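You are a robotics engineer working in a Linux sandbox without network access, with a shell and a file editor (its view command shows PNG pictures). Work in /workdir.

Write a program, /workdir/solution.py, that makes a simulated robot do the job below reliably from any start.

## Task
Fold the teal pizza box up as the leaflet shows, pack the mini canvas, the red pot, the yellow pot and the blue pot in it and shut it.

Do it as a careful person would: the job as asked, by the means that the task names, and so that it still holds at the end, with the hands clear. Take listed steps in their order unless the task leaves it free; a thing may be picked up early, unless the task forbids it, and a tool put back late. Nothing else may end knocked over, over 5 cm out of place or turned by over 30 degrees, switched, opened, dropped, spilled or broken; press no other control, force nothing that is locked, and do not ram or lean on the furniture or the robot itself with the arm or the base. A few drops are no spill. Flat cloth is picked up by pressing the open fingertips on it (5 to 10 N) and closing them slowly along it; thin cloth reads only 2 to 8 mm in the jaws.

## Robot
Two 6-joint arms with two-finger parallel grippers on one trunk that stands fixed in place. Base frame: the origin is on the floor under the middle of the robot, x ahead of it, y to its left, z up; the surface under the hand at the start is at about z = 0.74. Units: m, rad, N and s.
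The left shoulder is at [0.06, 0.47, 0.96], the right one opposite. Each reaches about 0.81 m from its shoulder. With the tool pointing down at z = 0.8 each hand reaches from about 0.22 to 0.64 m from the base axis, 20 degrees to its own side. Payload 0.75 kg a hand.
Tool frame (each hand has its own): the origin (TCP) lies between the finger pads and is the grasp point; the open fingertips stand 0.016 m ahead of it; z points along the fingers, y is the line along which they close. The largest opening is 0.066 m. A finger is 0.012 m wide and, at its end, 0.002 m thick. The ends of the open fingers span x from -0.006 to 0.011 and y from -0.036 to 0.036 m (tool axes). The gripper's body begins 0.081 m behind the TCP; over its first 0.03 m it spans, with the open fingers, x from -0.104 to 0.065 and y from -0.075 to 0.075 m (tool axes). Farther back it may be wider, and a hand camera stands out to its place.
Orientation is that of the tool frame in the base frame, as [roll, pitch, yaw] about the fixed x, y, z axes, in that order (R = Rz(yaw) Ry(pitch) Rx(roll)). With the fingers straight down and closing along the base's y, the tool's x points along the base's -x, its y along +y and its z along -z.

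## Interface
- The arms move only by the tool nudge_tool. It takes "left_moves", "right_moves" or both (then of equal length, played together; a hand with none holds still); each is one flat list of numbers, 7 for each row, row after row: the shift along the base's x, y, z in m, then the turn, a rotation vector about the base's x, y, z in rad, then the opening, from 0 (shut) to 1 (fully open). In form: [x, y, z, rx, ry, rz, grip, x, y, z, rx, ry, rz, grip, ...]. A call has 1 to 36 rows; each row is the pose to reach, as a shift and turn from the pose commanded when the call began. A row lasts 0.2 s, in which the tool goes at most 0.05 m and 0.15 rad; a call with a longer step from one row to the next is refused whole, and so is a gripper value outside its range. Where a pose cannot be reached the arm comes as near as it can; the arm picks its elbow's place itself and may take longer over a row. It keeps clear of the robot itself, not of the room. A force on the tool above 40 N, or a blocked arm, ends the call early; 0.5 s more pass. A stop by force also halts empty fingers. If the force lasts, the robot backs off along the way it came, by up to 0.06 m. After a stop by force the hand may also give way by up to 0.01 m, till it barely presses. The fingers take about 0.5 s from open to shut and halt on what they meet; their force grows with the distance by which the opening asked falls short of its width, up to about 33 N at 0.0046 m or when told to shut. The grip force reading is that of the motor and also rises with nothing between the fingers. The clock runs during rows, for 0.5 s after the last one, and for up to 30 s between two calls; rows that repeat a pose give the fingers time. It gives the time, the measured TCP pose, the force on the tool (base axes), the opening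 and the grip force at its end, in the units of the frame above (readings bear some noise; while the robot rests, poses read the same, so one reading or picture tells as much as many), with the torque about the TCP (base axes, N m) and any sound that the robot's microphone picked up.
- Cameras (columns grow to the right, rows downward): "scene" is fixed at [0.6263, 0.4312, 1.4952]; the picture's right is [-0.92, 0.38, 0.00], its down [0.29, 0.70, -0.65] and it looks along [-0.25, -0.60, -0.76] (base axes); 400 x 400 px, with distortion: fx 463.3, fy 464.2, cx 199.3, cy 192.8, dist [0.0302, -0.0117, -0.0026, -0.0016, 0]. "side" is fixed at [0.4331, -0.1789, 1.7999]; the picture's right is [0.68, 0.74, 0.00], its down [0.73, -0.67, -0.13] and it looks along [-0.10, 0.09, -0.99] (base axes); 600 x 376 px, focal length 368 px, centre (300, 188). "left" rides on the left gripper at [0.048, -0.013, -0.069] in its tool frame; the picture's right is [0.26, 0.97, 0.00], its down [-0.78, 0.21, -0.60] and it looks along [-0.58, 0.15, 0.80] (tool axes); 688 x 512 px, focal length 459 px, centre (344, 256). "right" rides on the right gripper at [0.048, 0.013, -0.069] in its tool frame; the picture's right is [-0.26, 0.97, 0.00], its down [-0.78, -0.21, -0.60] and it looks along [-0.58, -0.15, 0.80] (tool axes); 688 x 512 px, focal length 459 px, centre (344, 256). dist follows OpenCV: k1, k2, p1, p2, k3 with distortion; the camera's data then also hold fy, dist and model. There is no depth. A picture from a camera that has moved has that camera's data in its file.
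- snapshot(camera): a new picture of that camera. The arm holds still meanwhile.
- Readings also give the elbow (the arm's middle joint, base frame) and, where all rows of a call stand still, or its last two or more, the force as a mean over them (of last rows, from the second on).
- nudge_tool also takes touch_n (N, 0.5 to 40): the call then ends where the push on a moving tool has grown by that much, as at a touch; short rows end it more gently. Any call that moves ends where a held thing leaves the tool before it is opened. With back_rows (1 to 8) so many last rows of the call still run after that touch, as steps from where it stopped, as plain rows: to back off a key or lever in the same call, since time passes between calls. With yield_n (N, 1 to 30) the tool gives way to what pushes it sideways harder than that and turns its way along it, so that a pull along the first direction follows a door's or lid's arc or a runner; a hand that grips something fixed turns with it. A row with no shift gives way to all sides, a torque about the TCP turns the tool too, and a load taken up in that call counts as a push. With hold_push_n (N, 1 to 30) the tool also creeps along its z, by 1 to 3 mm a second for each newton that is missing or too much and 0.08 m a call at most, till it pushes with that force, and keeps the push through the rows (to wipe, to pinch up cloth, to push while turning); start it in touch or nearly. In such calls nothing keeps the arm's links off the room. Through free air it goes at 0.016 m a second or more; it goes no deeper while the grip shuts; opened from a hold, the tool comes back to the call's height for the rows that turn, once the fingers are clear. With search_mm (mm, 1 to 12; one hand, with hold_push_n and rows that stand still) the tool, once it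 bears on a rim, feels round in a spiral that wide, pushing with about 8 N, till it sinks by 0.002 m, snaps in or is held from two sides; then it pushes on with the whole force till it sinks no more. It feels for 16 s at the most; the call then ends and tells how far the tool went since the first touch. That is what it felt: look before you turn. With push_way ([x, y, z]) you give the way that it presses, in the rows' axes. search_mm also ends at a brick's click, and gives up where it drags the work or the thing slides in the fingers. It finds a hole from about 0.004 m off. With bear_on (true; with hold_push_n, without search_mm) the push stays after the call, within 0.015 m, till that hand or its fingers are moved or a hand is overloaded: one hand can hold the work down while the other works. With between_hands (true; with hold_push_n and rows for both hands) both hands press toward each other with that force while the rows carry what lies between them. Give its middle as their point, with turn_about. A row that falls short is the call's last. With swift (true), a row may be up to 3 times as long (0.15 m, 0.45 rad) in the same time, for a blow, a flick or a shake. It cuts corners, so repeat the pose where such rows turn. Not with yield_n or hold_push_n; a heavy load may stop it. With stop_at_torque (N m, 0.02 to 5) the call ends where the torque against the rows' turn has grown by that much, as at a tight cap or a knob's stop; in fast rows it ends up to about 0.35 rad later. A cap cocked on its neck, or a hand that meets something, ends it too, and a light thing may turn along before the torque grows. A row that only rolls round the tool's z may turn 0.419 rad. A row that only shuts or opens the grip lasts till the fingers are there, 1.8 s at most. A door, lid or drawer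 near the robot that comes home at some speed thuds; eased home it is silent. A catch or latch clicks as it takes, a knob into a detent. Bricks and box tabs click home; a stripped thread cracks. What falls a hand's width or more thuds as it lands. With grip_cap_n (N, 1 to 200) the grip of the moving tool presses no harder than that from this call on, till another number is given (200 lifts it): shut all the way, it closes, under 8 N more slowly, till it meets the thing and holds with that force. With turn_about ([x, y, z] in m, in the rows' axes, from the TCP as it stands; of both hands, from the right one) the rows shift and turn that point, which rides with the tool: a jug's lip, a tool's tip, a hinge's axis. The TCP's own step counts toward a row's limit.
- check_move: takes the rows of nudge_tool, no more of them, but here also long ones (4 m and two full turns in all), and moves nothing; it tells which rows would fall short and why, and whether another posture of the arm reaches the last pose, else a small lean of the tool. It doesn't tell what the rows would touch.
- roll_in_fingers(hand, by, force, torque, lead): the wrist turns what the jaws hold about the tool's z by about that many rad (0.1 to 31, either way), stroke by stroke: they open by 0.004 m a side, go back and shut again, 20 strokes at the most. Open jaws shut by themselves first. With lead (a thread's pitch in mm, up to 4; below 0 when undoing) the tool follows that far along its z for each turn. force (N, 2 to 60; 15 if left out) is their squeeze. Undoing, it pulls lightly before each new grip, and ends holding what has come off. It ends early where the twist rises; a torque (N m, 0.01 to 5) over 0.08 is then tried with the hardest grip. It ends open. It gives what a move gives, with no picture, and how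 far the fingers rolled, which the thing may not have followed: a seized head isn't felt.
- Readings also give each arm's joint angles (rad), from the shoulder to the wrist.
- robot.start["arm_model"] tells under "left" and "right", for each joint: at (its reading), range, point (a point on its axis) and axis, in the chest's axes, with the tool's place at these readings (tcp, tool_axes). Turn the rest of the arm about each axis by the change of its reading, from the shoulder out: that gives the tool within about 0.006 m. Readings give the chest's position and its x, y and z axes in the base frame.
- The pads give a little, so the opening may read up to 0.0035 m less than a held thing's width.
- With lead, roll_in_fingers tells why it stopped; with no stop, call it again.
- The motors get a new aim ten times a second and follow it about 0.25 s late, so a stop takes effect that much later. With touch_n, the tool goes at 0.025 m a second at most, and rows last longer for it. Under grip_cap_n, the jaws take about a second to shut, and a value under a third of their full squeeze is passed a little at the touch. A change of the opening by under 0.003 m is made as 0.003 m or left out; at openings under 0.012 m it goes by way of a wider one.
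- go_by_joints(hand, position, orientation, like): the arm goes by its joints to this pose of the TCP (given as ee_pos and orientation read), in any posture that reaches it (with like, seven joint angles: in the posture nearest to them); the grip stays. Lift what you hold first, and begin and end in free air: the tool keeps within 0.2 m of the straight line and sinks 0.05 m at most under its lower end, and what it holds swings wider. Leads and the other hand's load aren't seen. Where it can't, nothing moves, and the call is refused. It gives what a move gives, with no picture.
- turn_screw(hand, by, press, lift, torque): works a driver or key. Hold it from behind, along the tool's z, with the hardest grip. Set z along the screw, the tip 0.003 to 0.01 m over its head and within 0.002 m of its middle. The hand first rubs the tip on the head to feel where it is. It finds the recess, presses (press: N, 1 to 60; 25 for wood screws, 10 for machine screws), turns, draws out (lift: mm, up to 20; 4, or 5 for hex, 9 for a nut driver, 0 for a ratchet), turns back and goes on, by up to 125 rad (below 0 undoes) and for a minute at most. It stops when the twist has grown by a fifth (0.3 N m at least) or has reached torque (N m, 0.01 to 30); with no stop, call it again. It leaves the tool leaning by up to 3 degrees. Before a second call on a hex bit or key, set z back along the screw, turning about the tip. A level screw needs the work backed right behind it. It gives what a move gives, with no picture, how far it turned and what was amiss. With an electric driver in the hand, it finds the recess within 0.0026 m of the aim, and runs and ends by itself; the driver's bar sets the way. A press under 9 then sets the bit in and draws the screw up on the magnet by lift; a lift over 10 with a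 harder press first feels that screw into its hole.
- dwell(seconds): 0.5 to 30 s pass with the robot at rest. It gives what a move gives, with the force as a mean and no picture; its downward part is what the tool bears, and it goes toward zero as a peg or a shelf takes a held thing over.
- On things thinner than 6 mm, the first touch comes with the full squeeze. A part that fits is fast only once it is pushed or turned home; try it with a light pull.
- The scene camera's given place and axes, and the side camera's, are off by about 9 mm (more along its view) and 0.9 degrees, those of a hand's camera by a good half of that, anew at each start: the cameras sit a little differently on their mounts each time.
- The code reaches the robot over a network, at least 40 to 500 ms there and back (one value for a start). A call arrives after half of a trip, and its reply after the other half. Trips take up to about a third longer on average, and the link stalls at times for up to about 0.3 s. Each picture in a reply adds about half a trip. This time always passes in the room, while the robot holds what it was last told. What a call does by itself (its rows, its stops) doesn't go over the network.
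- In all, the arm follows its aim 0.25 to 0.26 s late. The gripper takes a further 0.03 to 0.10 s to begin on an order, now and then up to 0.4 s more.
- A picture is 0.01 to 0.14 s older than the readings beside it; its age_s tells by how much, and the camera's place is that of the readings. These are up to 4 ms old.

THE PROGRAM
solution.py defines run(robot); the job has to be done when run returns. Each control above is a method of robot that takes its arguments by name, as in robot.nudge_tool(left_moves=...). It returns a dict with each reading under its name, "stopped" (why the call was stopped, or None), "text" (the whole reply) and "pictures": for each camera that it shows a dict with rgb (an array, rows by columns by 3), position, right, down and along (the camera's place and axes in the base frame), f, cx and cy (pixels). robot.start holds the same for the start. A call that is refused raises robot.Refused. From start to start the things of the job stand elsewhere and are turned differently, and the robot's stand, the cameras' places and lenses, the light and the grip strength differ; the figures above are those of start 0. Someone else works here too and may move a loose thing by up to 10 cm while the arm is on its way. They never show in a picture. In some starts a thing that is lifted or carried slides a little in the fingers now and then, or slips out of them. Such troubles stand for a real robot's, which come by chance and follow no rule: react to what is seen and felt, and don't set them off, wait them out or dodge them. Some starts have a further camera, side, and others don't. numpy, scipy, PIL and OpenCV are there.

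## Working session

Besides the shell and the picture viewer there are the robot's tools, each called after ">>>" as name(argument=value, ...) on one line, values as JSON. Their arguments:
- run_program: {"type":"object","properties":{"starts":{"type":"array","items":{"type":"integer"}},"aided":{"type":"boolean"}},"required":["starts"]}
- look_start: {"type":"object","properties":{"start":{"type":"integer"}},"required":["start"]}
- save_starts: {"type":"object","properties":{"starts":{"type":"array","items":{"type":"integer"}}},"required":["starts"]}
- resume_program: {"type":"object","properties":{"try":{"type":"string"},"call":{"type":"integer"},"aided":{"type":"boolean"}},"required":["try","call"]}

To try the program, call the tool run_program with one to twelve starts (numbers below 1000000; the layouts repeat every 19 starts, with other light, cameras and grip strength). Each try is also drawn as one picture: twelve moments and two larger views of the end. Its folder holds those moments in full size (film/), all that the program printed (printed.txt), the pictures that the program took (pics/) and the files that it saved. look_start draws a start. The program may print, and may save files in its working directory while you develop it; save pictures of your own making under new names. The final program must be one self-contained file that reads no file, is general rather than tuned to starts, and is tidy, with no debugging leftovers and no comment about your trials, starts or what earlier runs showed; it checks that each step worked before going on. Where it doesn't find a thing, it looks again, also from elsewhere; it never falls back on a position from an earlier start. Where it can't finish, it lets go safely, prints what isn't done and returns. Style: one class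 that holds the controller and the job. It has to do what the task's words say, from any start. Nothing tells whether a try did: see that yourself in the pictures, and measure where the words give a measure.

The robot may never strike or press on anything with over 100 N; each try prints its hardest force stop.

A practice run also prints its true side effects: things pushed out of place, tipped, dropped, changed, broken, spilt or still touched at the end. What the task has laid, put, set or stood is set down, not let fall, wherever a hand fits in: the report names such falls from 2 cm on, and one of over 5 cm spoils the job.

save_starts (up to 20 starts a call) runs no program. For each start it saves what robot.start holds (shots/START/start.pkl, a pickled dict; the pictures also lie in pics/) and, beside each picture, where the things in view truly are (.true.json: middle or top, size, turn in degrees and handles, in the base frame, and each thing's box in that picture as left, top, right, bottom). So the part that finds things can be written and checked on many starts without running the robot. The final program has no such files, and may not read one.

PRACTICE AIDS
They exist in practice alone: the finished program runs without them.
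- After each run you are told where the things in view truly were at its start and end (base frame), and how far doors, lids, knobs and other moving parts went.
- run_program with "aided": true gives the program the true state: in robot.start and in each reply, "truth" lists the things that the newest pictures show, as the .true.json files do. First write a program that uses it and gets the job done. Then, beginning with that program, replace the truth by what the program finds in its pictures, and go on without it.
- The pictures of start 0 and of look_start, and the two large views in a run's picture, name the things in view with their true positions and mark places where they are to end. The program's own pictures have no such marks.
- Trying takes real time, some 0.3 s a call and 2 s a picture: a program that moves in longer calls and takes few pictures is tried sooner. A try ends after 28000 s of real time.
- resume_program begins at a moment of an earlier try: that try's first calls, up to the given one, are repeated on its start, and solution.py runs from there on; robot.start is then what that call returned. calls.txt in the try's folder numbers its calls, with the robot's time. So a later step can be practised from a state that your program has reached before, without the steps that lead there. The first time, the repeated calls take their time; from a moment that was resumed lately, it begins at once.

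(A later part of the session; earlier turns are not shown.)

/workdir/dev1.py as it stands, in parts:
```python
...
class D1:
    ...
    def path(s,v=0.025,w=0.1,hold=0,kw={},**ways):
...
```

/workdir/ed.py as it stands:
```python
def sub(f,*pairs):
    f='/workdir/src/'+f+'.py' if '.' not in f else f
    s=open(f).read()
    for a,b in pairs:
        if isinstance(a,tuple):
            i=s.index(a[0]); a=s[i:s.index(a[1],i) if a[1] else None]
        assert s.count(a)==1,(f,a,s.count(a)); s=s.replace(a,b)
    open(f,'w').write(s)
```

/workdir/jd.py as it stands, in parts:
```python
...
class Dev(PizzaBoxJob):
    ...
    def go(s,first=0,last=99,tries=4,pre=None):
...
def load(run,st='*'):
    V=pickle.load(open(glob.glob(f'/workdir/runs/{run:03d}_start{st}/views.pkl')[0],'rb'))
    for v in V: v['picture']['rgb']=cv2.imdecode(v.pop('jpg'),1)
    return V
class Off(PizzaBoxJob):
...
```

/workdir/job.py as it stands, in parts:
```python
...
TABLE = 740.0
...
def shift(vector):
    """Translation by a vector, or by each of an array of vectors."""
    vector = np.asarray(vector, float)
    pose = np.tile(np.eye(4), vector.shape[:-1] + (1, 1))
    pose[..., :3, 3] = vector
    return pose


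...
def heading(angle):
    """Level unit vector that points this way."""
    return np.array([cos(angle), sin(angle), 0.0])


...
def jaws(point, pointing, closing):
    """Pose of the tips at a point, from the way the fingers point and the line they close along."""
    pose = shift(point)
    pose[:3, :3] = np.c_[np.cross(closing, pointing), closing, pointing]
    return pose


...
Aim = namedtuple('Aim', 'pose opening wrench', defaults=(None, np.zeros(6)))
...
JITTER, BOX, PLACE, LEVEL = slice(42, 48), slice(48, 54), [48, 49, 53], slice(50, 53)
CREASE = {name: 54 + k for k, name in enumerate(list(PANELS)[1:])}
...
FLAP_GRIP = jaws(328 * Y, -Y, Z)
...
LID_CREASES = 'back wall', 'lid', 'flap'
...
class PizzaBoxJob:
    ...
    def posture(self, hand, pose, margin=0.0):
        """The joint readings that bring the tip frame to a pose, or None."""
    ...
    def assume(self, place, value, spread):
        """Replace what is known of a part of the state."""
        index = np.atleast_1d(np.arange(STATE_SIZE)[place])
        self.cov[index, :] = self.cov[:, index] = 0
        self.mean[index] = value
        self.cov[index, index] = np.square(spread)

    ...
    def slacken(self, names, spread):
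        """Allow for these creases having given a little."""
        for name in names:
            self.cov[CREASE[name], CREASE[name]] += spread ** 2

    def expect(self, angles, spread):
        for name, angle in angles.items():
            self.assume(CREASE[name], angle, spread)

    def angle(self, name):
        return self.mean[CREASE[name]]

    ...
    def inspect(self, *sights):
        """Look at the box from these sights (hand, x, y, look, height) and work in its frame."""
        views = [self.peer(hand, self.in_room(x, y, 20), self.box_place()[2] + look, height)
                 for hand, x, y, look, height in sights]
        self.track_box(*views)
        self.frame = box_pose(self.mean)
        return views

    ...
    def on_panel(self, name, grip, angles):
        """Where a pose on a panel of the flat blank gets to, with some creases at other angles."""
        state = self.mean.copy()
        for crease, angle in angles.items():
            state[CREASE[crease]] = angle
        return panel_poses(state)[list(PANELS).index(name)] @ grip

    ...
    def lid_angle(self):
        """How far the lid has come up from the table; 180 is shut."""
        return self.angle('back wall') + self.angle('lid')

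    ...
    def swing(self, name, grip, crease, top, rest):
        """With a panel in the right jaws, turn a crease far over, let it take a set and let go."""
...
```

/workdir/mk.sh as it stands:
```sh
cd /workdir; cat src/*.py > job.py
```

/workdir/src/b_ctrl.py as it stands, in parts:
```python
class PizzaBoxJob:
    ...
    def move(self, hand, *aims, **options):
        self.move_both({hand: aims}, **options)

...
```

```bash
cd /workdir; cat > lg2.sh <<'E'
grep -v "peer\|rise" runs/$1*/log.txt | awk -v a=$2 -v b=$3 '$1>=a && $1<=b' | sed -E 's/ (Rfe|Lfe|top|iw|fw|Rbe|Lbe)[=+-][0-9]+//g; s/   m / /; s/ +/ /g; s/\[ /[/g' | cut -c1-170
E
sh lg2.sh 097 0 9999
```

```text
608 v 1 right 144 e(-1,-2,-0.0,t-0) flap+4
608 v 1 left 97 e(-1,-2,0.0,t0) flap+4
610 grab_front:1823 l[3 -89 22] e[3 -1 0] o39.8/0 | 393,-6,165 Rs=91 Ls=89 Rw=86 Lw=86 flap=68
612 clamp:1462 l[1 -90 19] e[1 -2 -3] o8.4/23 | 393,-5,165 Rs=91 Ls=89 Rw=86 Lw=86 flap=68
613 carry_box:1849 l[1 -90 18] e[1 -2 -4] o8.4/22 | 394,-6,165 Rs=91 Ls=89 Rw=86 Lw=86 flap=68
614 carry_box:1849 l[0 -91 18] e[0 -3 -4] o8.4/23 | 393,-6,166 Rs=91 Ls=89 Rw=86 Lw=86 flap=68
615 drop_front:1855 l[5 -89 19] e[5 -1 -3] o28.4/0 | 393,-6,166 Rs=91 Ls=89 Rw=86 Lw=86 flap=68
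622 v 3 right 128 e(-2,-2,0.1,t-0) 
622 v 3 left 69 e(-2,-3,0.1,t-0) 
626 bring_lid_over:2044 l[4 -76 52] e[4 -3 0] o0.0/18 | 393,-6,166 Rs=91 Ls=89 Rw=86 flap=68
628 bring_lid_over:2050 l[3 -76 52] e[3 -3 0] o0.0/18 r[2 310 44] e[2 0 0] o66.0/0 | 393,-6,166 Rs=91 Ls=89 Lw=86 flap=68
629 bring_lid_over:2051 l[3 -76 52] e[3 -3 0] o0.0/18 r[2 75 138] e[2 -1 0] o37.8/0 | 393,-6,166 Ls=89 lid=20 Rw=86 Lw=86 flap=68
630 bring_lid_over:2053 l[1 -80 51] e[1 -7 -1] o0.0/19 r[-3 31 118] e[-3 2 8] o0.0/17 | 397,-3,167 bw=91 lid=40 Rw=85 Lw=86 flap=68
630 SETBACK a wing has caught on a side ['shut:2089', 'bring_lid_over:2056'] | 397,-3,167 bw=91 lid=40 Rw=85 Lw=86 flap=68
631 <lambda>:2111 l[-1 -81 51] e[-1 -8 -1] o0.0/18 r[-5 35 116] e[-3 4 -2] o15.4/0 | 401,1,167 bw=91 lid=40 Rw=84 Lw=86 flap=68
632 <lambda>:2112 l[-1 -81 51] e[-1 -8 -1] o0.0/18 r[-4 51 158] e[-1 1 -1] o16.0/0 | 401,1,167 Ls=89 lid=28 Rw=84 Lw=86 flap=68
635 <lambda>:2111 l[-2 -77 59] e[-1 4 8] o15.6/0 | 402,1,167 Rs=91 Ls=90 lid=16 flap=68
636 <lambda>:2112 l[-1 -119 74] e[1 -1 -3] o16.4/0 | 403,12,167 Rs=91 Ls=90 lid=16 Rw=84 flap=68
644 v 5 right 0 e(-19,-32,6.1,t0) lid-24 flap-35
644 v 5 left 39 e(0,-7,0.9,t-0) lid-22 flap-35
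644 v 5 right 63 e(-4,-10,0.1,t-0) lid-14 flap-36
644 v 5 left 50 e(-2,-6,-0.1,t-0) lid-13 flap-36
644 v 5 right 59 e(-5,-11,0.1,t-0) lid+11 flap-34
644 v 5 left 58 e(-0,-7,0.3,t-0) lid+7 flap-34
644 v 5 right 0 e(-19,-32,6.1,t0) lid+38 flap-46
644 v 5 left 0 e(-19,-32,6.1,t0) lid+38 flap-46
644 v 5 right 0 e(-19,-32,6.1,t0) lid+56 flap-18
644 v 5 left 0 e(-19,-32,6.1,t0) lid+56 flap-18
644 v 5 right 0 e(-19,-32,6.1,t0) lid+72 flap-20
644 v 5 left 23 e(-14,-35,0.1,t-0) lid+71 flap-20
646 grab_front:1823 l[-2 -88 25] e[-2 0 3] o40.0/0 | 410,23,160 Rs=91 Ls=90 lid=22 Rw=84 flap=106
648 clamp:1462 l[-1 -89 21] e[-1 -1 -1] o8.6/23 | 409,19,160 Rs=91 Ls=90 lid=23 Rw=84 flap=108
649 carry_box:1849 l[-1 -89 21] e[-1 -1 -1] o8.6/23 | 409,19,160 Rs=91 Ls=90 lid=23 Rw=84 flap=108
650 carry_box:1849 l[-6 -101 21] e[-6 -13 -1] o8.8/23 | 395,4,163 Rs=91 Ls=90 lid=38 Rw=84 flap=114
656 v 7 scene 0 e(-2,-6,0.0,t0) bw-6
656 v 7 right 226 e(-3,-1,0.1,t-0) Rs-4
658 take_panel:1887 l[0 -92 21] e[0 -4 -1] o8.4/23 r[6 210 192] e[4 -1 0] o66.0/0 | 392,-4,165 Rs=91 Ls=90 lid=17 Rw=84 Lw=86 flap=68
660 clamp:1462 l[0 -92 21] e[0 -4 -1] o8.4/23 r[2 212 192] e[0 1 0] o2.0/23 | 391,-4,165 Rs=91 Ls=90 lid=15 Rw=84 Lw=86 flap=66
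661 swing:1897 l[0 -92 21] e[0 -4 -1] o8.4/23 r[1 230 187] e[-1 1 1] o2.0/24 | 391,-5,165 Rs=91 Ls=90 lid=19 Rw=84 Lw=86 flap=-40
662 pause:swing | 390,-5,165 Rs=91 Ls=90 lid=19 Rw=84 Lw=86 flap=-41
663 swing:1900 l[1 -92 20] e[1 -4 -2] o8.4/23 r[1 225 193] e[-1 0 2] o2.0/23 | 390,-5,165 Rs=91 Ls=90 lid=20 Rw=84 Lw=86 flap=-10
664 swing:1901 l[1 -92 20] e[1 -4 -2] o8.4/23 r[2 224 193] e[0 -1 2] o34.0/0 | 390,-5,165 Rs=91 Ls=90 lid=17 Rw=84 Lw=86 flap=-7
665 swing:1902 l[1 -92 20] e[1 -4 -2] o8.4/24 r[4 276 251] e[2 0 -1] o34.0/0 | 390,-5,165 Rs=91 Ls=90 lid=17 flap=-7
666 carry_box:1849 l[1 -90 21] e[1 -2 -1] o8.4/23 | 390,-6,165 Rs=91 Ls=90 lid=16 flap=-7
672 v 9 scene 0 e(-1,1,0.1,t0) Rs-4 flap+7
672 v 9 right 125 e(-2,-1,0.4,t-0) Rs-4 flap+7
674 take_panel:1887 l[1 -91 21] e[1 -3 -1] o8.4/22 r[86 184 165] e[0 0 2] o66.0/0 | 390,-6,165 Rs=91 Ls=90 lid=16 Rw=84 Lw=86 flap=-7
676 clamp:1462 l[1 -90 21] e[1 -2 -1] o8.4/23 r[87 185 159] e[1 1 -3] o2.0/23 | 390,-6,165 Rs=91 Ls=90 lid=16 Rw=86 flap=-7
677 swing:1897 l[1 -90 21] e[1 -2 -1] o8.4/23 r[60 198 152] e[2 1 -1] o2.4/23 | 389,-7,165 Rs=91 Ls=90 lid=12 Rw=151 Lw=86 flap=-45
678 pause:swing | 389,-6,165 Rs=91 Ls=90 lid=12 Rw=151 Lw=86 flap=-45
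679 swing:1900 l[2 -89 21] e[2 -1 -1] o8.4/23 r[80 184 162] e[0 0 0] o2.0/23 | 389,-7,166 Rs=91 Ls=90 lid=12 Rw=98 Lw=86 flap=6
680 swing:1901 l[2 -89 21] e[2 -1 -1] o8.4/23 r[80 185 162] e[0 1 0] o34.0/0 | 389,-7,166 Rs=91 Ls=90 lid=12 Rw=90 Lw=86 flap=6
681 swing:1902 l[2 -89 21] e[2 -1 -1] o8.4/23 r[73 189 240] e[-1 1 -2] o34.0/0 | 389,-7,166 Rs=91 Ls=90 lid=12 Rw=90 flap=6
683 take_panel:1887 l[2 -89 21] e[2 -1 -1] o8.4/22 r[-80 181 165] e[1 -1 3] o66.0/0 | 389,-7,166 Rs=91 Ls=90 lid=12 Rw=90 Lw=86 flap=6
685 clamp:1462 l[2 -89 21] e[2 -1 -1] o8.4/23 r[-80 184 159] e[1 1 -4] o2.0/24 | 389,-7,165 Rs=91 Ls=90 lid=13 Rw=90 Lw=88 flap=6
686 swing:1897 l[2 -88 21] e[2 0 -1] o8.4/23 r[-55 201 150] e[0 4 -3] o2.8/23 | 389,-8,166 Rs=91 Ls=90 lid=9 Rw=90 Lw=151 flap=-46
687 pause:swing | 388,-8,166 Rs=91 Ls=90 lid=9 Rw=90 Lw=151 flap=-46
688 swing:1900 l[3 -89 20] e[3 -1 -2] o8.4/23 r[-75 182 162] e[2 0 -1] o2.0/23 | 388,-8,165 Rs=91 Ls=90 lid=11 Rw=90 Lw=98 flap=-7
689 swing:1901 l[3 -88 20] e[3 0 -2] o8.4/23 r[-75 183 163] e[1 1 1] o34.0/0 | 388,-8,165 Rs=91 Ls=90 lid=12 Rw=90 Lw=90 flap=-7
690 swing:1902 l[3 -88 20] e[3 0 -2] o8.4/23 r[-70 188 241] e[1 0 -1] o34.0/0 | 388,-8,165 Rs=91 Ls=90 lid=12 Lw=90 flap=-7
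696 v 11 scene 0 e(-0,1,0.4,t-0) Rs-4 flap-12
696 v 11 right 148 e(-2,1,0.5,t-0) Rs-5 flap-5
697 carry_box:1849 l[3 -88 20] e[3 0 -2] o8.4/22 | 388,-8,166 Rs=91 Ls=90 bw=41 flap=-7
703 v 13 scene 0 e(-2,1,-0.5,t0) Rs-5 flap-5
703 v 13 right 126 e(-3,0,-0.2,t-0) Rs-5 flap-4
705 take_panel:1887 l[3 -88 21] e[3 0 -1] o8.4/23 r[3 243 183] e[2 0 1] o66.0/0 | 388,-8,166 Rs=91 Ls=90 lid=12 Rw=90 Lw=90 flap=-7
707 clamp:1462 l[2 -88 21] e[2 0 -1] o8.4/23 r[0 241 183] e[-2 -2 1] o2.0/23 | 388,-8,166 Rs=91 Ls=90 lid=13 Rw=90 Lw=90 flap=-12
707 swing:1897 l[2 -88 21] e[2 0 -1] o8.4/23 r[0 241 183] e[-2 -2 1] o2.0/23 | 388,-8,166 Rs=91 Ls=90 lid=13 Rw=90 Lw=90 flap=-12
707 SETBACK the right hand does not reach [330. -225. 918.] ['shut:2085', 'refold_wings:1972', 'fold_flap:1962', 'swing:1897', 'move:682', 'move_both:674', 'need_posture:
708 <lambda>:2111 l[2 -88 21] e[2 0 -1] o8.4/23 r[-3 240 183] e[-2 -1 0] o18.0/0 | 388,-8,166 Rs=91 Ls=90 lid=13 Rw=90 Lw=90 flap=-7
709 <lambda>:2112 l[2 -88 21] e[2 0 -1] o8.4/23 r[1 274 214] e[1 -1 2] o18.0/0 | 388,-8,166 Rs=91 Ls=90 lid=13 Rw=90 Lw=90 flap=-7
712 <lambda>:2110 l[3 -88 23] e[3 0 1] o8.4/23 | 388,-7,166 Rs=91 Ls=90 lid=13 flap=-7
713 <lambda>:2111 l[3 -88 22] e[0 0 -1] o24.4/0 | 388,-8,166 Rs=91 Ls=90 lid=13 flap=-7
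714 <lambda>:2112 l[4 -87 68] e[0 1 0] o24.4/0 | 388,-8,166 Rs=91 Ls=90 lid=13 flap=-7
722 v 15 right 131 e(-2,-2,-0.5,t-0) flap-4
722 v 15 left 108 e(-2,-1,-0.4,t-0) flap-4
724 grab_front:1823 l[-2 -88 24] e[-2 0 2] o40.0/0 | 388,-8,166 Rs=91 Ls=90 lid=13 Rw=90 flap=-7
726 clamp:1462 l[1 -89 18] e[1 -1 -4] o8.4/23 | 388,-8,166 Rs=91 Ls=90 lid=13 Rw=90 flap=-7
727 carry_box:1849 l[1 -87 18] e[1 1 -4] o8.4/23 | 388,-8,166 Rs=91 Ls=90 lid=13 Rw=90 flap=-7
728 carry_box:1849 l[1 -89 18] e[1 -1 -4] o8.4/23 | 392,-8,165 Rs=91 Ls=90 lid=14 Rw=90 flap=-7
734 v 17 scene 0 e(-2,-2,0.0,t0) flap-4
734 v 17 right 133 e(-4,-1,0.3,t-0) 
735 carry_box:1849 l[1 -89 18] e[1 -1 -4] o8.4/23 | 392,-7,165 Rs=91 Ls=90 bw=40 flap=-7
741 v 19 scene 0 e(-4,-2,0.3,t0) 
741 v 19 right 150 e(-3,-1,0.4,t-0) 
743 take_panel:1887 l[2 -90 19] e[2 -2 -3] o8.4/23 r[81 191 160] e[-1 0 1] o65.6/0 | 391,-7,165 Rs=91 Ls=90 lid=14 Rw=90 Lw=90 flap=-7
745 clamp:1462 l[2 -90 18] e[2 -2 -4] o8.4/23 r[83 191 156] e[1 0 -2] o2.0/23 | 391,-6,165 Rs=91 Ls=90 lid=14 Rw=89 Lw=90 flap=-7
746 swing:1897 l[2 -90 18] e[2 -2 -4] o8.4/23 r[59 205 147] e[2 1 -1] o2.2/23 | 391,-6,165 Rs=91 Ls=90 lid=12 Rw=151 Lw=90 flap=-44
747 pause:swing | 390,-5,165 Rs=91 Ls=90 lid=12 Rw=152 Lw=90 flap=-44
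748 swing:1900 l[2 -92 19] e[2 -4 -3] o8.4/23 r[80 191 156] e[1 0 -2] o2.0/23 | 391,-4,165 Rs=91 Ls=90 lid=12 Rw=98 Lw=90 flap=6
749 swing:1901 l[2 -92 19] e[2 -4 -3] o8.4/22 r[79 191 157] e[1 0 -2] o34.0/0 | 391,-4,165 Rs=91 Ls=90 lid=12 Rw=91 Lw=90 flap=6
750 swing:1902 l[2 -92 19] e[2 -4 -3] o8.4/23 r[72 197 237] e[0 -3 -1] o34.0/0 | 391,-4,165 Rs=91 Ls=90 lid=12 Rw=91 flap=6
752 take_panel:1887 l[2 -92 19] e[2 -4 -3] o8.4/23 r[-82 190 159] e[-1 1 1] o66.0/0 | 391,-4,165 Rs=91 Ls=90 lid=12 Rw=91 Lw=90 flap=6
754 clamp:1462 l[2 -92 19] e[2 -4 -3] o8.4/23 r[-79 189 156] e[2 0 -2] o2.0/22 | 391,-4,165 Rs=91 Ls=90 lid=12 Rw=91 Lw=92 flap=6
755 swing:1897 l[2 -92 19] e[2 -4 -3] o8.4/22 r[-56 205 145] e[0 2 -3] o2.4/23 | 392,-5,165 Rs=91 Ls=90 lid=10 Rw=91 Lw=152 flap=-44
756 pause:swing | 392,-5,166 Rs=91 Ls=90 lid=9 Rw=91 Lw=152 flap=-44
757 swing:1900 l[3 -92 19] e[3 -4 -3] o8.4/23 r[-76 189 158] e[2 -1 0] o2.0/23 | 392,-5,165 Rs=91 Ls=90 lid=11 Rw=91 Lw=98 flap=6
758 swing:1901 l[2 -92 19] e[2 -4 -3] o8.4/23 r[-78 190 159] e[0 1 0] o34.0/0 | 392,-4,165 Rs=91 Ls=90 lid=11 Rw=91 Lw=91 flap=6
759 swing:1902 l[3 -92 18] e[3 -4 -4] o8.4/23 r[-71 200 234] e[1 2 -3] o34.0/0 | 392,-4,165 Rs=91 Ls=90 lid=11 Lw=91 flap=6
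765 v 21 scene 0 e(-2,-4,0.4,t-0) flap-26
765 v 21 right 112 e(-2,-2,0.5,t-1) flap-25
766 carry_box:1849 l[0 -91 18] e[0 -3 -4] o8.4/23 | 394,-7,166 Rs=91 Ls=89 bw=40 flap=6
772 v 23 scene 0 e(-5,1,-0.5,t0) flap-25
772 v 23 right 88 e(-3,-1,-0.2,t-0) flap-25
774 take_panel:1887 l[0 -90 18] e[0 -2 -4] o8.4/23 r[-3 246 179] e[2 1 1] o66.0/0 | 394,-7,166 Rs=91 Ls=89 lid=12 Rw=91 Lw=91 flap=6
776 clamp:1462 l[0 -90 18] e[0 -2 -4] o8.4/23 r[-6 241 178] e[-2 -3 0] o2.0/23 | 394,-7,166 Rs=91 Ls=89 lid=12 Rw=91 Lw=91 flap=-20
776 swing:1897 l[0 -90 18] e[0 -2 -4] o8.4/23 r[-6 241 178] e[-2 -3 0] o2.0/23 | 394,-7,166 Rs=91 Ls=89 lid=12 Rw=91 Lw=91 flap=-20
776 SETBACK the right hand does not reach [336. -227. 917.] ['shut:2085', 'refold_wings:1972', 'fold_flap:1962', 'swing:1897', 'move:682', 'move_both:674', 'need_posture:
777 <lambda>:2111 l[0 -90 18] e[0 -2 -4] o8.4/23 r[-7 240 177] e[-1 -1 -1] o18.0/0 | 394,-7,166 Rs=91 Ls=89 lid=12 Rw=91 Lw=91 flap=-7
778 <lambda>:2112 l[0 -90 18] e[0 -2 -4] o8.4/23 r[-6 278 202] e[1 -1 -1] o18.0/0 | 394,-7,166 Rs=91 Ls=89 lid=12 Rw=91 Lw=91 flap=-7
781 <lambda>:2110 l[0 -90 18] e[0 -2 -4] o8.4/23 | 394,-7,166 Rs=91 Ls=89 lid=12 flap=-7
782 <lambda>:2111 l[-1 -90 19] e[-1 0 1] o24.4/0 | 394,-7,166 Rs=91 Ls=89 lid=12 flap=-7
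783 <lambda>:2112 l[0 -91 63] e[0 -1 0] o24.4/0 | 394,-7,166 Rs=91 Ls=89 lid=12 flap=-7
```

```bash
cd /workdir && python - <<'E'
from jd import *
for st in (1030,1032):
  S=pickle.load(open(f'runs/094_start{st}/states.pkl','rb')); s=Off(); s.__dict__.update(S[max(S)])
  s.assume(BOX,(390,-10,TABLE,0,0,165),1)
  for bw,lid in ((37,0),(42,0),(40,12),(50,17),(54,25)):
    s.expect({'back wall':bw,'lid':lid},1)
    ok=[f for f in range(-40,140) if s.posture('right',s.on_panel('flap',FLAP_GRIP,{'flap':f})) is not None]
    lim={L:all(s.posture('right',s.on_panel('flap',FLAP_GRIP,{'flap':f,'lid':min(lid,L-bw-f)})) is not None for f in range(-40,121,4)) for L in (154,157,160,163)}
    w=[all(s.posture('right',s.on_panel(n,jaws((x*110,279,0),-heading(90-32*x),-x*Z),{n:a})@shift(-b*Z)) is not None for a,b in [(a,0) for a in range(0,158,4)]+[(0,80),(98,80),(75,80)]) for n,x in (('right wing',1),('left wing',-1))]
    print(st,bw,lid,min(ok),max(ok),'total',max(ok)+bw+lid,lim,w)
E
grep -n "^SIGHT\|SIGHT =" job.py; grep -n "AIRSPACE =\|^REST" -A1 job.py
```

```text
1030 37 0 -40 128 total 165 {154: True, 157: True, 160: True, 163: True} [True, False]
1030 42 0 -40 118 total 160 {154: True, 157: True, 160: True, 163: False} [True, True]
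1030 40 12 -40 101 total 153 {154: True, 157: False, 160: False, 163: False} [True, True]
1030 50 17 -40 72 total 139 {154: False, 157: False, 160: False, 163: False} [True, True]
1030 54 25 -40 50 total 129 {154: False, 157: False, 160: False, 163: False} [True, False]
1032 37 0 -40 131 total 168 {154: True, 157: True, 160: True, 163: True} [True, False]
1032 42 0 -40 121 total 163 {154: True, 157: True, 160: True, 163: True} [True, False]
1032 40 12 -40 104 total 156 {154: True, 157: True, 160: False, 163: False} [True, True]
1032 50 17 -40 74 total 141 {154: False, 157: False, 160: False, 163: False} [True, True]
1032 54 25 -40 52 total 131 {154: False, 157: False, 160: False, 163: False} [True, False]
149:SIGHT = 28.0  # how far ahead of the fingers' line the camera sees past their ends
150:REST = {hand: np.array([310.0, -270.0 * side, 970.0]) for hand, side in SIDE.items()}
151-# Where the tips may hover: in front of the robot's beam and short of the back of the table.
152:AIRSPACE = [(260, 450), (540, 450), (540, -220), (350, -420), (260, -420)]
153-
```

```bash
cd /workdir && python - <<'E'
from ed import sub
sub('f_fold',
(('''        """With a panel in the right jaws, turn a crease far over''',"        self.move('right', *arc(self.angle(crease), top), turn=8)"),
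'''        """With a panel in the right jaws, turn a crease far over, let it take a set and let go.

        As the flap comes over, a lid that stands high is drawn back so that the wrist can follow.
        """
        def aim(angle):
            excess = max(self.lid_angle() + angle / 2 - 98, 0) if crease == 'flap' else 0
            drawn_back = {other: self.angle(other) - excess / 2 for other in ('back wall', 'lid')}
            return Aim(self.on_panel(name, grip, {**drawn_back, crease: angle}))

        def arc(start, end):
            return [aim(angle) for angle in np.linspace(start, end, int(abs(end - start) / 8) + 2)]

'''),
("self.expect({'flap': -19}, 8)","self.expect({'flap': -5}, 10)"),
("self.swing('flap', FLAP_GRIP, 'flap', -40, 0)","self.swing('flap', FLAP_GRIP, 'flap', -40, -5)"))
sub('g_end',
("""        self.slacken(LID_CREASES, 4)
        self.inspect(('right', 0, 90, -120, 170), ('left', 0, -80, 130, 130))
""","""        \"\"\"Close the lid. Once it has been pushed over it stands higher, and so must the camera.\"\"\"
        higher = 70 if self.suspicions or self.lid_angle() > 45 else 0
        self.slacken(LID_CREASES, 4)
        self.inspect(('right', 0, 90, -120, 170 + higher), ('left', 0, -80, 130, 130))
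"""),
("self.inspect(('right', 0, 150, -120, 200), ('left', 0, -60, 130, 140))","self.inspect(('right', 0, 150, -120, 200 + higher), ('left', 0, -60, 130, 140))"))
E
sh mk.sh; python - <<'E'
import sys; sys.path.insert(0,'/workdir')
from jd import *
for st in (1030,1032):
  S=pickle.load(open(f'/workdir/runs/094_start{st}/states.pkl','rb')); s=Off(); s.__dict__.update(S[max(S)])
  s.assume(BOX,(390,-10,TABLE,0,0,165),1)
  for bw,lid in ((37,0),(42,0),(40,12),(50,17),(54,25)):
    s.expect({'back wall':bw,'lid':lid},1)
    def P(f):
        e=max(bw+lid+f/2-98,0); return s.on_panel('flap',FLAP_GRIP,{'flap':f,'lid':lid-e/2,'back wall':bw-e/2})
    print(st,bw,lid,[f for f in range(-40,121,4) if s.posture('right',P(f)) is None],[f for f in (-5,70,78) if s.posture('right',P(f)@shift(-80*Z)) is None],[f for f in (70,) if s.posture('right',s.on_panel('flap',FLAP_GRIP,{'flap':f})@shift(-80*Z)) is None])
E
```

```text
1030 37 0 [] [] []
1030 42 0 [] [] []
1030 40 12 [] [] []
1030 50 17 [] [70, 78] [70]
1030 54 25 [] [70, 78] [70]
1032 37 0 [] [] []
1032 42 0 [] [] []
1032 40 12 [] [] []
1032 50 17 [] [70, 78] [70]
1032 54 25 [] [70, 78] [70]
```

```bash
cd /workdir && python - <<'E'
import sys; sys.path.insert(0,'/workdir')
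from jd import *
S=pickle.load(open(f'/workdir/runs/094_start1030/states.pkl','rb')); s=Off(); s.__dict__.update(S[max(S)])
for place in ((390,-10,165),(390,-70,165),(360,-70,165),(390,-10,180),(390,-10,150),(370,-30,180)):
  s.assume(BOX,(*place[:2],TABLE,0,0,place[2]),1); o=[]
  for bw,lid in ((37,0),(44,17),(50,17),(54,25),(54,35)):
    s.expect({'back wall':bw,'lid':lid},1)
    P=s.on_panel('flap',FLAP_GRIP,{'flap':70})
    w=[[(a,b) for a,b in [(a,0) for a in range(76,158,8)]+[(98,80),(75,80)] if s.posture('right',s.on_panel(n,jaws((x*110,279,0),-heading(90-32*x),-x*Z),{n:a})@shift(-b*Z)) is None] for n,x in (('right wing',1),('left wing',-1))]
    o.append((bw+lid,max([b for b in range(0,101,5) if s.posture('right',P@shift(-b*Z)) is not None],default=-1),[len(k) for k in w]))
  print(place,o)
E
grep -E "^(644|656|672) " runs/097_start1030/log.txt | tail -3 | cut -c1-200; python - <<'E'
import sys; sys.path.insert(0,'/workdir')
from jd import *
S=pickle.load(open('/workdir/runs/097_start1030/states.pkl','rb'))
for n in (650,658,666,674,697): print(n,[round(S[n]['mean'][CREASE[k]],1) for k in ('back wall','lid','flap')])
E
```

```text
(390, -10, 165) [(37, 100, [0, 1]), (61, 55, [0, 0]), (67, 5, [0, 0]), (79, -1, [0, 2]), (89, -1, [2, 7])]
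(390, -70, 165) [(37, 100, [0, 0]), (61, 95, [0, 0]), (67, 50, [0, 0]), (79, -1, [0, 1]), (89, -1, [1, 3])]
(360, -70, 165) [(37, 100, [0, 0]), (61, 100, [0, 0]), (67, 60, [0, 0]), (79, -1, [0, 0]), (89, -1, [0, 2])]
(390, -10, 180) [(37, 100, [0, 0]), (61, 70, [0, 0]), (67, 30, [0, 1]), (79, -1, [0, 5]), (89, -1, [1, 7])]
(390, -10, 150) [(37, 100, [0, 0]), (61, 45, [0, 0]), (67, -1, [0, 0]), (79, -1, [0, 2]), (89, -1, [2, 6])]
(370, -30, 180) [(37, 100, [0, 0]), (61, 95, [0, 0]), (67, 55, [0, 0]), (79, -1, [0, 2]), (89, -1, [1, 5])]
656   v 7 right 226 e(-3,-1,0.1,t-0) Rs-4 Rbe-4 top-4
672   v 9 scene 0 e(-1,1,0.1,t0) Rs-4 Rbe-4 top-4 flap+7
672   v 9 right 125 e(-2,-1,0.4,t-0) Rs-4 Rbe-4 top-4 flap+7
650 [np.float64(35.1), np.float64(28.8), np.float64(71.8)]
658 [np.float64(41.4), np.float64(16.6), np.float64(65.6)]
666 [np.float64(41.4), np.float64(16.6), np.float64(0.0)]
674 [np.float64(41.4), np.float64(13.4), np.float64(-0.0)]
697 [np.float64(42.4), np.float64(10.4), np.float64(-12.6)]
```

```bash
cd /workdir && sh mk.sh && cp job.py solution.py && wc -l job.py && cat stub.py && cat exp.py | tail -60
```

```text
2172 job.py
import os,sys,re; sys.path.insert(0,'/workdir')
os.environ['OMP_NUM_THREADS']=os.environ['OPENBLAS_NUM_THREADS']='1'
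import exp
def run(robot): getattr(exp,'e'+re.search(r'start(\d+)',os.getcwd()).group(1))(robot)
from jd import *
cv2.setNumThreads(1)
def state(st,step):
    return 94,st,int([l for l in open(f'/workdir/runs/094_start{st}/log.txt') if f' STEP {step} ' in l][0].split()[0])
def show(s):
    print(s.tb().round(1),' '.join(f"{v}={s.tr[k]['now']:.1f}" for k,v in SH.items() if k in s.fresh))
def peek(robot,st):
    s=Dev(robot,state(st,15))
    for c in('scene','right','left'): s.call('snapshot',camera=c); show(s)
    s.frame=laid(s.tb()[:3]); I=np.linalg.inv(s.frame)
    print(*(f"{h[0]}{(I@s.tip(h))[:3,3].round()} {s.reading[h+'_wrist_force']}" for h in SIDE))
def e1030(robot): peek(robot,1030)
def e1032(robot): peek(robot,1032)
def again(robot,st):
    s=Dev(robot,state(st,15))
    for h in SIDE: s.lose_track(h); s.arms[h].opening=s.width(h)
    s.assume(BOX,(393,-6,TABLE,0,0,165),(4,4,.3,.1,.1,1.5)); s.frame=box_pose(s.mean)
    s.go(16,16,3)
def e1030(robot): again(robot,1030)
```

```bash
cd /workdir && cat src/g_end.py
```

```text
    # --------------------------------------------------------------------------- packing

    def packed(self, name, pose):
        """Whether a thing lies in the box, clear of where the wings and the flap will go."""
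        return abs(carry(np.linalg.inv(box_pose(self.mean)) @ pose, THINGS[name].points)[:, :2]).max() < 76

    def berths(self, name):
        """The free places for a thing in the box; its own is the best."""
        box, turn = box_pose(self.mean), self.box_place()[2]
        for offset in product(range(-96, 97, 8), repeat=2):
            pose = box @ shift((*np.add(BERTHS[name], offset), 2 * HALF_CARD))
            points = carry(pose, THINGS[name].points)
            if self.packed(name, pose @ shift(np.sign([*BERTHS[name], 0]) * 4)) and gap(points, self.obstacles) > 6:
                for hand, look in product(SIDE, (90, 105)):
                    yield Target(6 * length(offset), hand, pose[:3, 3], turn - SIDE[hand] * look)

    def watch_box(self):
        self.disturb(3, 1)
        self.inspect(('left', 0, 0, 90, 110))

    def place_for_packing(self, place):
        """Slide the open box to a place, with what it holds."""
        self.take_box()
        contents = {name: np.linalg.inv(box_pose(self.mean)) @ pose
                    for name, pose in self.places.items() if self.packed(name, pose)}
        self.carry_box(place)
        self.drop_front()
        self.inspect(('right', 0, 120, -120, 190), ('left', 0, -40, 130, 150))
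        self.places.update({name: box_pose(self.mean) @ pose for name, pose in contents.items()})

    def pack(self, name):
        """Put a thing in the box. If the box itself bars the way to the thing, it is drawn aside.

        If the thing is still hemmed in, its nearest neighbour goes in before the next attempt.
        """
        def distance(place):
            return length((self.box_place() - place)[:2])

        for place in sorted((FOR_PACKING, DRAWN_ASIDE), key=distance):
            if self.arms['left'].busy or distance(place) > 40:
                self.place_for_packing(place)
            self.watch_box()
            if self.bring(name, self.packed, self.berths, self.watch_box):
                return
        neighbours = {other: length((pose - self.places[name])[:3, 3]) for other, pose in self.places.items()
                      if other != name and not self.packed(other, pose)}
        if neighbours:
            self.bring(min(neighbours, key=neighbours.get), self.packed, self.berths, self.watch_box)
        raise Setback(f'the {name} is not in the box')

    def lid_finger(self, angle, push=0, room=0):
        """The aim at which a right finger bears on the outside of the lid, with the lid so far up."""
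        reach = np.interp(angle, (20, 45, 70, 90, 110, 130), (162, 158, 150, 130, 100, 85))
        lean = np.interp(angle, (45, 70, 90, 110, 130), (58, 50, 38, 30, 25))
        wall = about(END_HINGE * Y + HALF_CARD * Z, X, min(angle, 90))
        lid = wall @ about((END_HINGE + WALL) * Y + HALF_CARD * Z, X, max(angle - 90, 0))
        point = carry(lid, (0, END_HINGE + WALL + reach, HALF_CARD - 2 - room))
        return self.finger_at(point, tool(180, lean, 90), -Y, np.interp(angle, (95, 130), (OPEN, 0)),
                              force=push * lid[:3, 2])

    def flap_finger(self, y, height, lean=44, push=0, press=0):
        """The aim at which the shut left fingers point at the flap from the front."""
        return self.at((0, y, height), tool(180, lean, 270), 0, force=(0, push, -press))

    def bring_lid_over(self):
        """Push the lid over with the right hand while the left fingers lie on the front wall."""
        ajar = self.lid_angle() > 100
        self.park('right')
        self.glide('left', self.flap_finger(-135, 80, 56))
        self.move('left', self.flap_finger(-73, 61, 56), self.flap_finger(-73, 52, 56, press=7), step=10)
        self.arms['left'].busy, self.suspicions = True, LID_STATES
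        if ajar:
            self.glide('right', self.lid_finger(130, room=60))
        else:
            self.glide('right', self.finger_at((0, 331, 202), tool(180, 45, 90), -Y, OPEN))
            self.move('right', self.finger_at((0, 356, 97), tool(180, 58, 90), -Y, OPEN), self.lid_finger(20))
            self.move('right', *(self.lid_finger(angle, 1) for angle in (45, 70, 90, 110)), step=12)
        for angles in ((130, 139), (148,)):
            self.move('right', *(self.lid_finger(angle, 2) for angle in angles), step=12)
            if length(difference(self.tip('right'), self.goal('right'))[0]) > 7:
                self.wing_caught = True
                raise Setback('a wing has caught on a side')
        self.move('left', self.flap_finger(-75, 57, 56), self.flap_finger(-122, 76, 56), step=15)

    def lid_is_propped(self):
        """Whether the flap stands on the front wall and keeps the lid from going down."""
        return carry(np.linalg.inv(self.frame), self.tip('right')[:3, 3])[2] > 69

    def tuck_flap(self):
        """Push the flap in by its edge, and let it slide down the finger into the box."""
        for y, height, angle, push in ((-108, 82, 156, 2), (-91, 80, 156, 2), (-65, 58, 157, 2), (-70, 58, 168, 3),
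                                       (-80, 58, 175, 5)):
            self.move_both({'left': [self.flap_finger(y, height, push=1)], 'right': [self.lid_finger(angle, push)]},
                           step=6)
        for y in (-70, -60, -50):
            if self.lid_is_propped():
                self.move('left', self.flap_finger(y, 58, push=2), step=5, wait=2)
        propped = self.lid_is_propped()
        self.move('left', self.flap_finger(-110, 64), self.flap_finger(-140, 90), step=10)
        self.arms['left'].busy = False
        if propped:
            raise Setback('the flap has not gone in')

    def shut(self):
        """Close the lid. Once it has been pushed over it stands higher, and so must the camera."""
        higher = 70 if self.suspicions or self.lid_angle() > 45 else 0
        self.slacken(LID_CREASES, 4)
        self.inspect(('right', 0, 90, -120, 170 + higher), ('left', 0, -80, 130, 130))
        if self.lid_angle() < 100:
            self.grab_front()
            self.carry_box(FOR_LID)
            if self.wing_caught:
                self.refold_wings()
            self.drop_front()
            self.inspect(('right', 0, 150, -120, 200 + higher), ('left', 0, -60, 130, 140))
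        if self.lid_angle() < 165:
            self.bring_lid_over()
            self.tuck_flap()
        else:
            self.park('left')
            self.glide('right', self.lid_finger(165, room=50))
        self.suspicions = LID_STATES
        self.move('right', self.lid_finger(180, 10), step=5, wait=2)
        self.pause(7)
        self.move('right', self.lid_finger(180, room=2), self.lid_finger(180, room=60), step=10)
        self.expect({'back wall': 89, 'lid': 92, 'flap': 86}, 3)
        self.disturb(8, 3)
        self.inspect(('right', 0, 0, -120, 180), ('left', 0, -40, 110, 150))
        if self.lid_angle() < 172:
            raise Setback('the lid is not shut')

    # --------------------------------------------------------------------------- the job

    def let_go(self):
        """Set down what the hands hold, open them and take them away."""
        for hand in sorted(SIDE, key=lambda hand: self.arms[hand].busy):
            arm = self.arms[hand]
            moves = [lambda: self.move(hand, arm.unload, step=12)] if arm.unload else []
            moves += [lambda: self.move(hand, Aim(self.tip(hand), min(self.width(hand) + 16, OPEN)), wait=2),
                      lambda: self.move(hand, Aim(self.goal(hand) @ shift(-45 * Z)), step=15),
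                      lambda: self.park(hand)]
            for move in moves:
                with suppress(Setback):
                    move()
            arm.busy, arm.unload = False, None
        self.assume(LEVEL, (TABLE, 0, 0), (0.3, 0.1, 0.1))

    def steps(self):
        yield 'finding the blank', self.find_blank
        for hand in ('right', 'left'):
            yield f'sighting the {hand} arm', partial(self.calibrate, hand)
        yield 'finding the things', self.find_things
        yield 'making room', self.clear_workplace
        yield 'raising the sides', self.fold_sides
        yield 'turning the front ears in', self.fold_front_ears
        yield 'locking the front wall', self.fold_front_wall
        yield 'turning the back ears in', self.fold_back_ears
        yield 'raising the lid', self.raise_lid
        yield 'folding the wings', self.fold_wings
        yield 'folding the flap', self.fold_flap
        for name in THINGS:
            yield f'packing the {name}', partial(self.pack, name)
        yield 'shutting the box', self.shut

    def attempt(self, step):
        """Do a step; after a setback let go and try again. Gives the last setback if it fails."""
        for _ in range(4):
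            try:
                return step()
            except Setback as setback:
                trouble = setback
                self.let_go()
                self.disturb(8, 4)
                self.slacken([name for name in CREASE if abs(self.angle(name)) > 10], 3)
        return trouble

    def run(self):
        steps = list(self.steps())
        for done, (title, step) in enumerate(steps):
            trouble = self.attempt(step)
            if trouble:
                print(f'Stopped at {title}: {trouble}. Not done: {", ".join(name for name, _ in steps[done:])}.')
                return
        for hand in SIDE:
            with suppress(Setback):
                self.park(hand)
        print('The box is folded, packed and shut.')


def run(robot):
    PizzaBoxJob(robot).run()
```

```bash
cd /workdir && grep -n "def " src/f_fold.py && sed -n '/def fold_wings/,$p' src/f_fold.py && grep -n "FOR_LID\|DRAWN_ASIDE\|FOR_PACKING\|FOR_FLAP\|FOR_WINGS" job.py
```

```text
3:    def inspect(self, *sights):
11:    def hold(self, hand, x, y, turn, opening=OPEN):
28:    def release(self, hand):
32:    def clamp(self, hand, aim, name, thickness, force):
38:    def lift_side(self, name):
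48:        def aim(roll, span, grip=None, push=20, height=4.5, yaw=0):
55:        def arc(start, end, *spans, **load):
58:        def tipping():
123:    def tip_over(self, name):
129:        def aim(tilt, opening=0, lift=0):
148:    def set_side(self, name):
156:        def aim(angle, push=0, press=0, room=0):
176:    def fold_sides(self):
204:    def on_panel(self, name, grip, angles):
211:    def fold_ear(self, hand, name, leans):
216:        def aim(angle, opening, lift=0):
239:    def side_grip(self, opening, tilt=0, lift=0, push=0):
244:    def grab_side(self):
252:    def drop_side(self):
257:    def place_for_front(self):
259:        def placed(distance, turn):
276:    def fold_front_ears(self):
290:    def raise_front_wall(self):
292:        def finger(reach, angle, lean):
313:    def curl_front_wall(self):
318:        def aim(y, height, lean, opening, push=0, press=0):
331:    def latch_front_wall(self):
333:        def aim(y, height, opening, push=0):
336:        def rock(height, lean, push=0):
372:    def fold_front_wall(self):
388:    def front_grip(self, opening, push=0, lift=0):
392:    def grab_front(self, x=0):
401:    def tipped(self):
405:    def lead_box(self, level, tilt):
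415:    def carry_box(self, place, tilt=0):
426:    def drop_front(self):
431:    def fold_back_ears(self):
444:    def lid_angle(self):
448:    def watch_lid(self):
455:    def take_panel(self, name, grip):
463:    def swing(self, name, grip, crease, top, rest):
468:        def aim(angle):
473:        def arc(start, end):
486:    def take_box(self):
491:    def raise_lid(self):
511:    def fold_wings(self):
533:    def fold_flap(self):
544:    def refold_wings(self):
    def fold_wings(self):
        """Clamp each wing slantwise from the lid's free end, so that the hand can swing it far over.

        A wing has to stay square to the lid: one that leans out lands on the side's edge.
        """
        self.take_box()
        self.carry_box(FOR_LID, np.clip(53 - self.lid_angle(), 0, 30))
        self.watch_lid()
        wings = WINGS
        for _ in range(3):
            for name in wings:
                x = PANELS[name].outward[0]
                grip = jaws((x * (WING_HINGE + 28), 279, 0), -heading(90 - 32 * x), -x * Z)
                self.take_panel(name, grip)
                self.swing(name, grip, name, 157, 90)
                self.expect({'flap': -5}, 10)
            self.watch_lid()
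            wings = [name for name in WINGS if self.angle(name) < 82]
            if not wings:
                return
        raise Setback('a wing does not stay up')

    def fold_flap(self):
        self.take_box()
        self.carry_box(FOR_LID)
        for _ in range(3):
            self.watch_lid()
            if self.angle('flap') > 50:
                return
            self.take_panel('flap', FLAP_GRIP)
            self.swing('flap', FLAP_GRIP, 'flap', 120, 70)
        raise Setback('the flap does not stay up')

    def refold_wings(self):
        """Open the flap, which is in the hand's way, crease the wings anew and fold it again."""
        self.watch_lid()
        if self.angle('flap') > 20:
            self.take_panel('flap', FLAP_GRIP)
            self.swing('flap', FLAP_GRIP, 'flap', -40, -5)
        self.fold_wings()
        self.fold_flap()
        self.wing_caught = False

467:FOR_SIDES, FOR_FRONT, FOR_LID, FOR_PACKING = (400, -70, 168), (370, -30, 180), (390, -10, 165), (410, 20, 165)
469:DRAWN_ASIDE = (360, -70, 165)
1327:                              carry(laid(FOR_PACKING), BESIDE_LID)])
1922:        self.carry_box(FOR_LID)
1923:        self.carry_box(FOR_LID, np.clip(34 - self.angle('back wall'), 0, 34))
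1929:            ways['left'].append(self.lead_box(laid(FOR_LID), tipped * (1 - part)))
1945:        self.carry_box(FOR_LID, np.clip(53 - self.lid_angle(), 0, 30))
1963:        self.carry_box(FOR_LID)
2020:        for place in sorted((FOR_PACKING, DRAWN_ASIDE), key=distance):
2092:            self.carry_box(FOR_LID)
```

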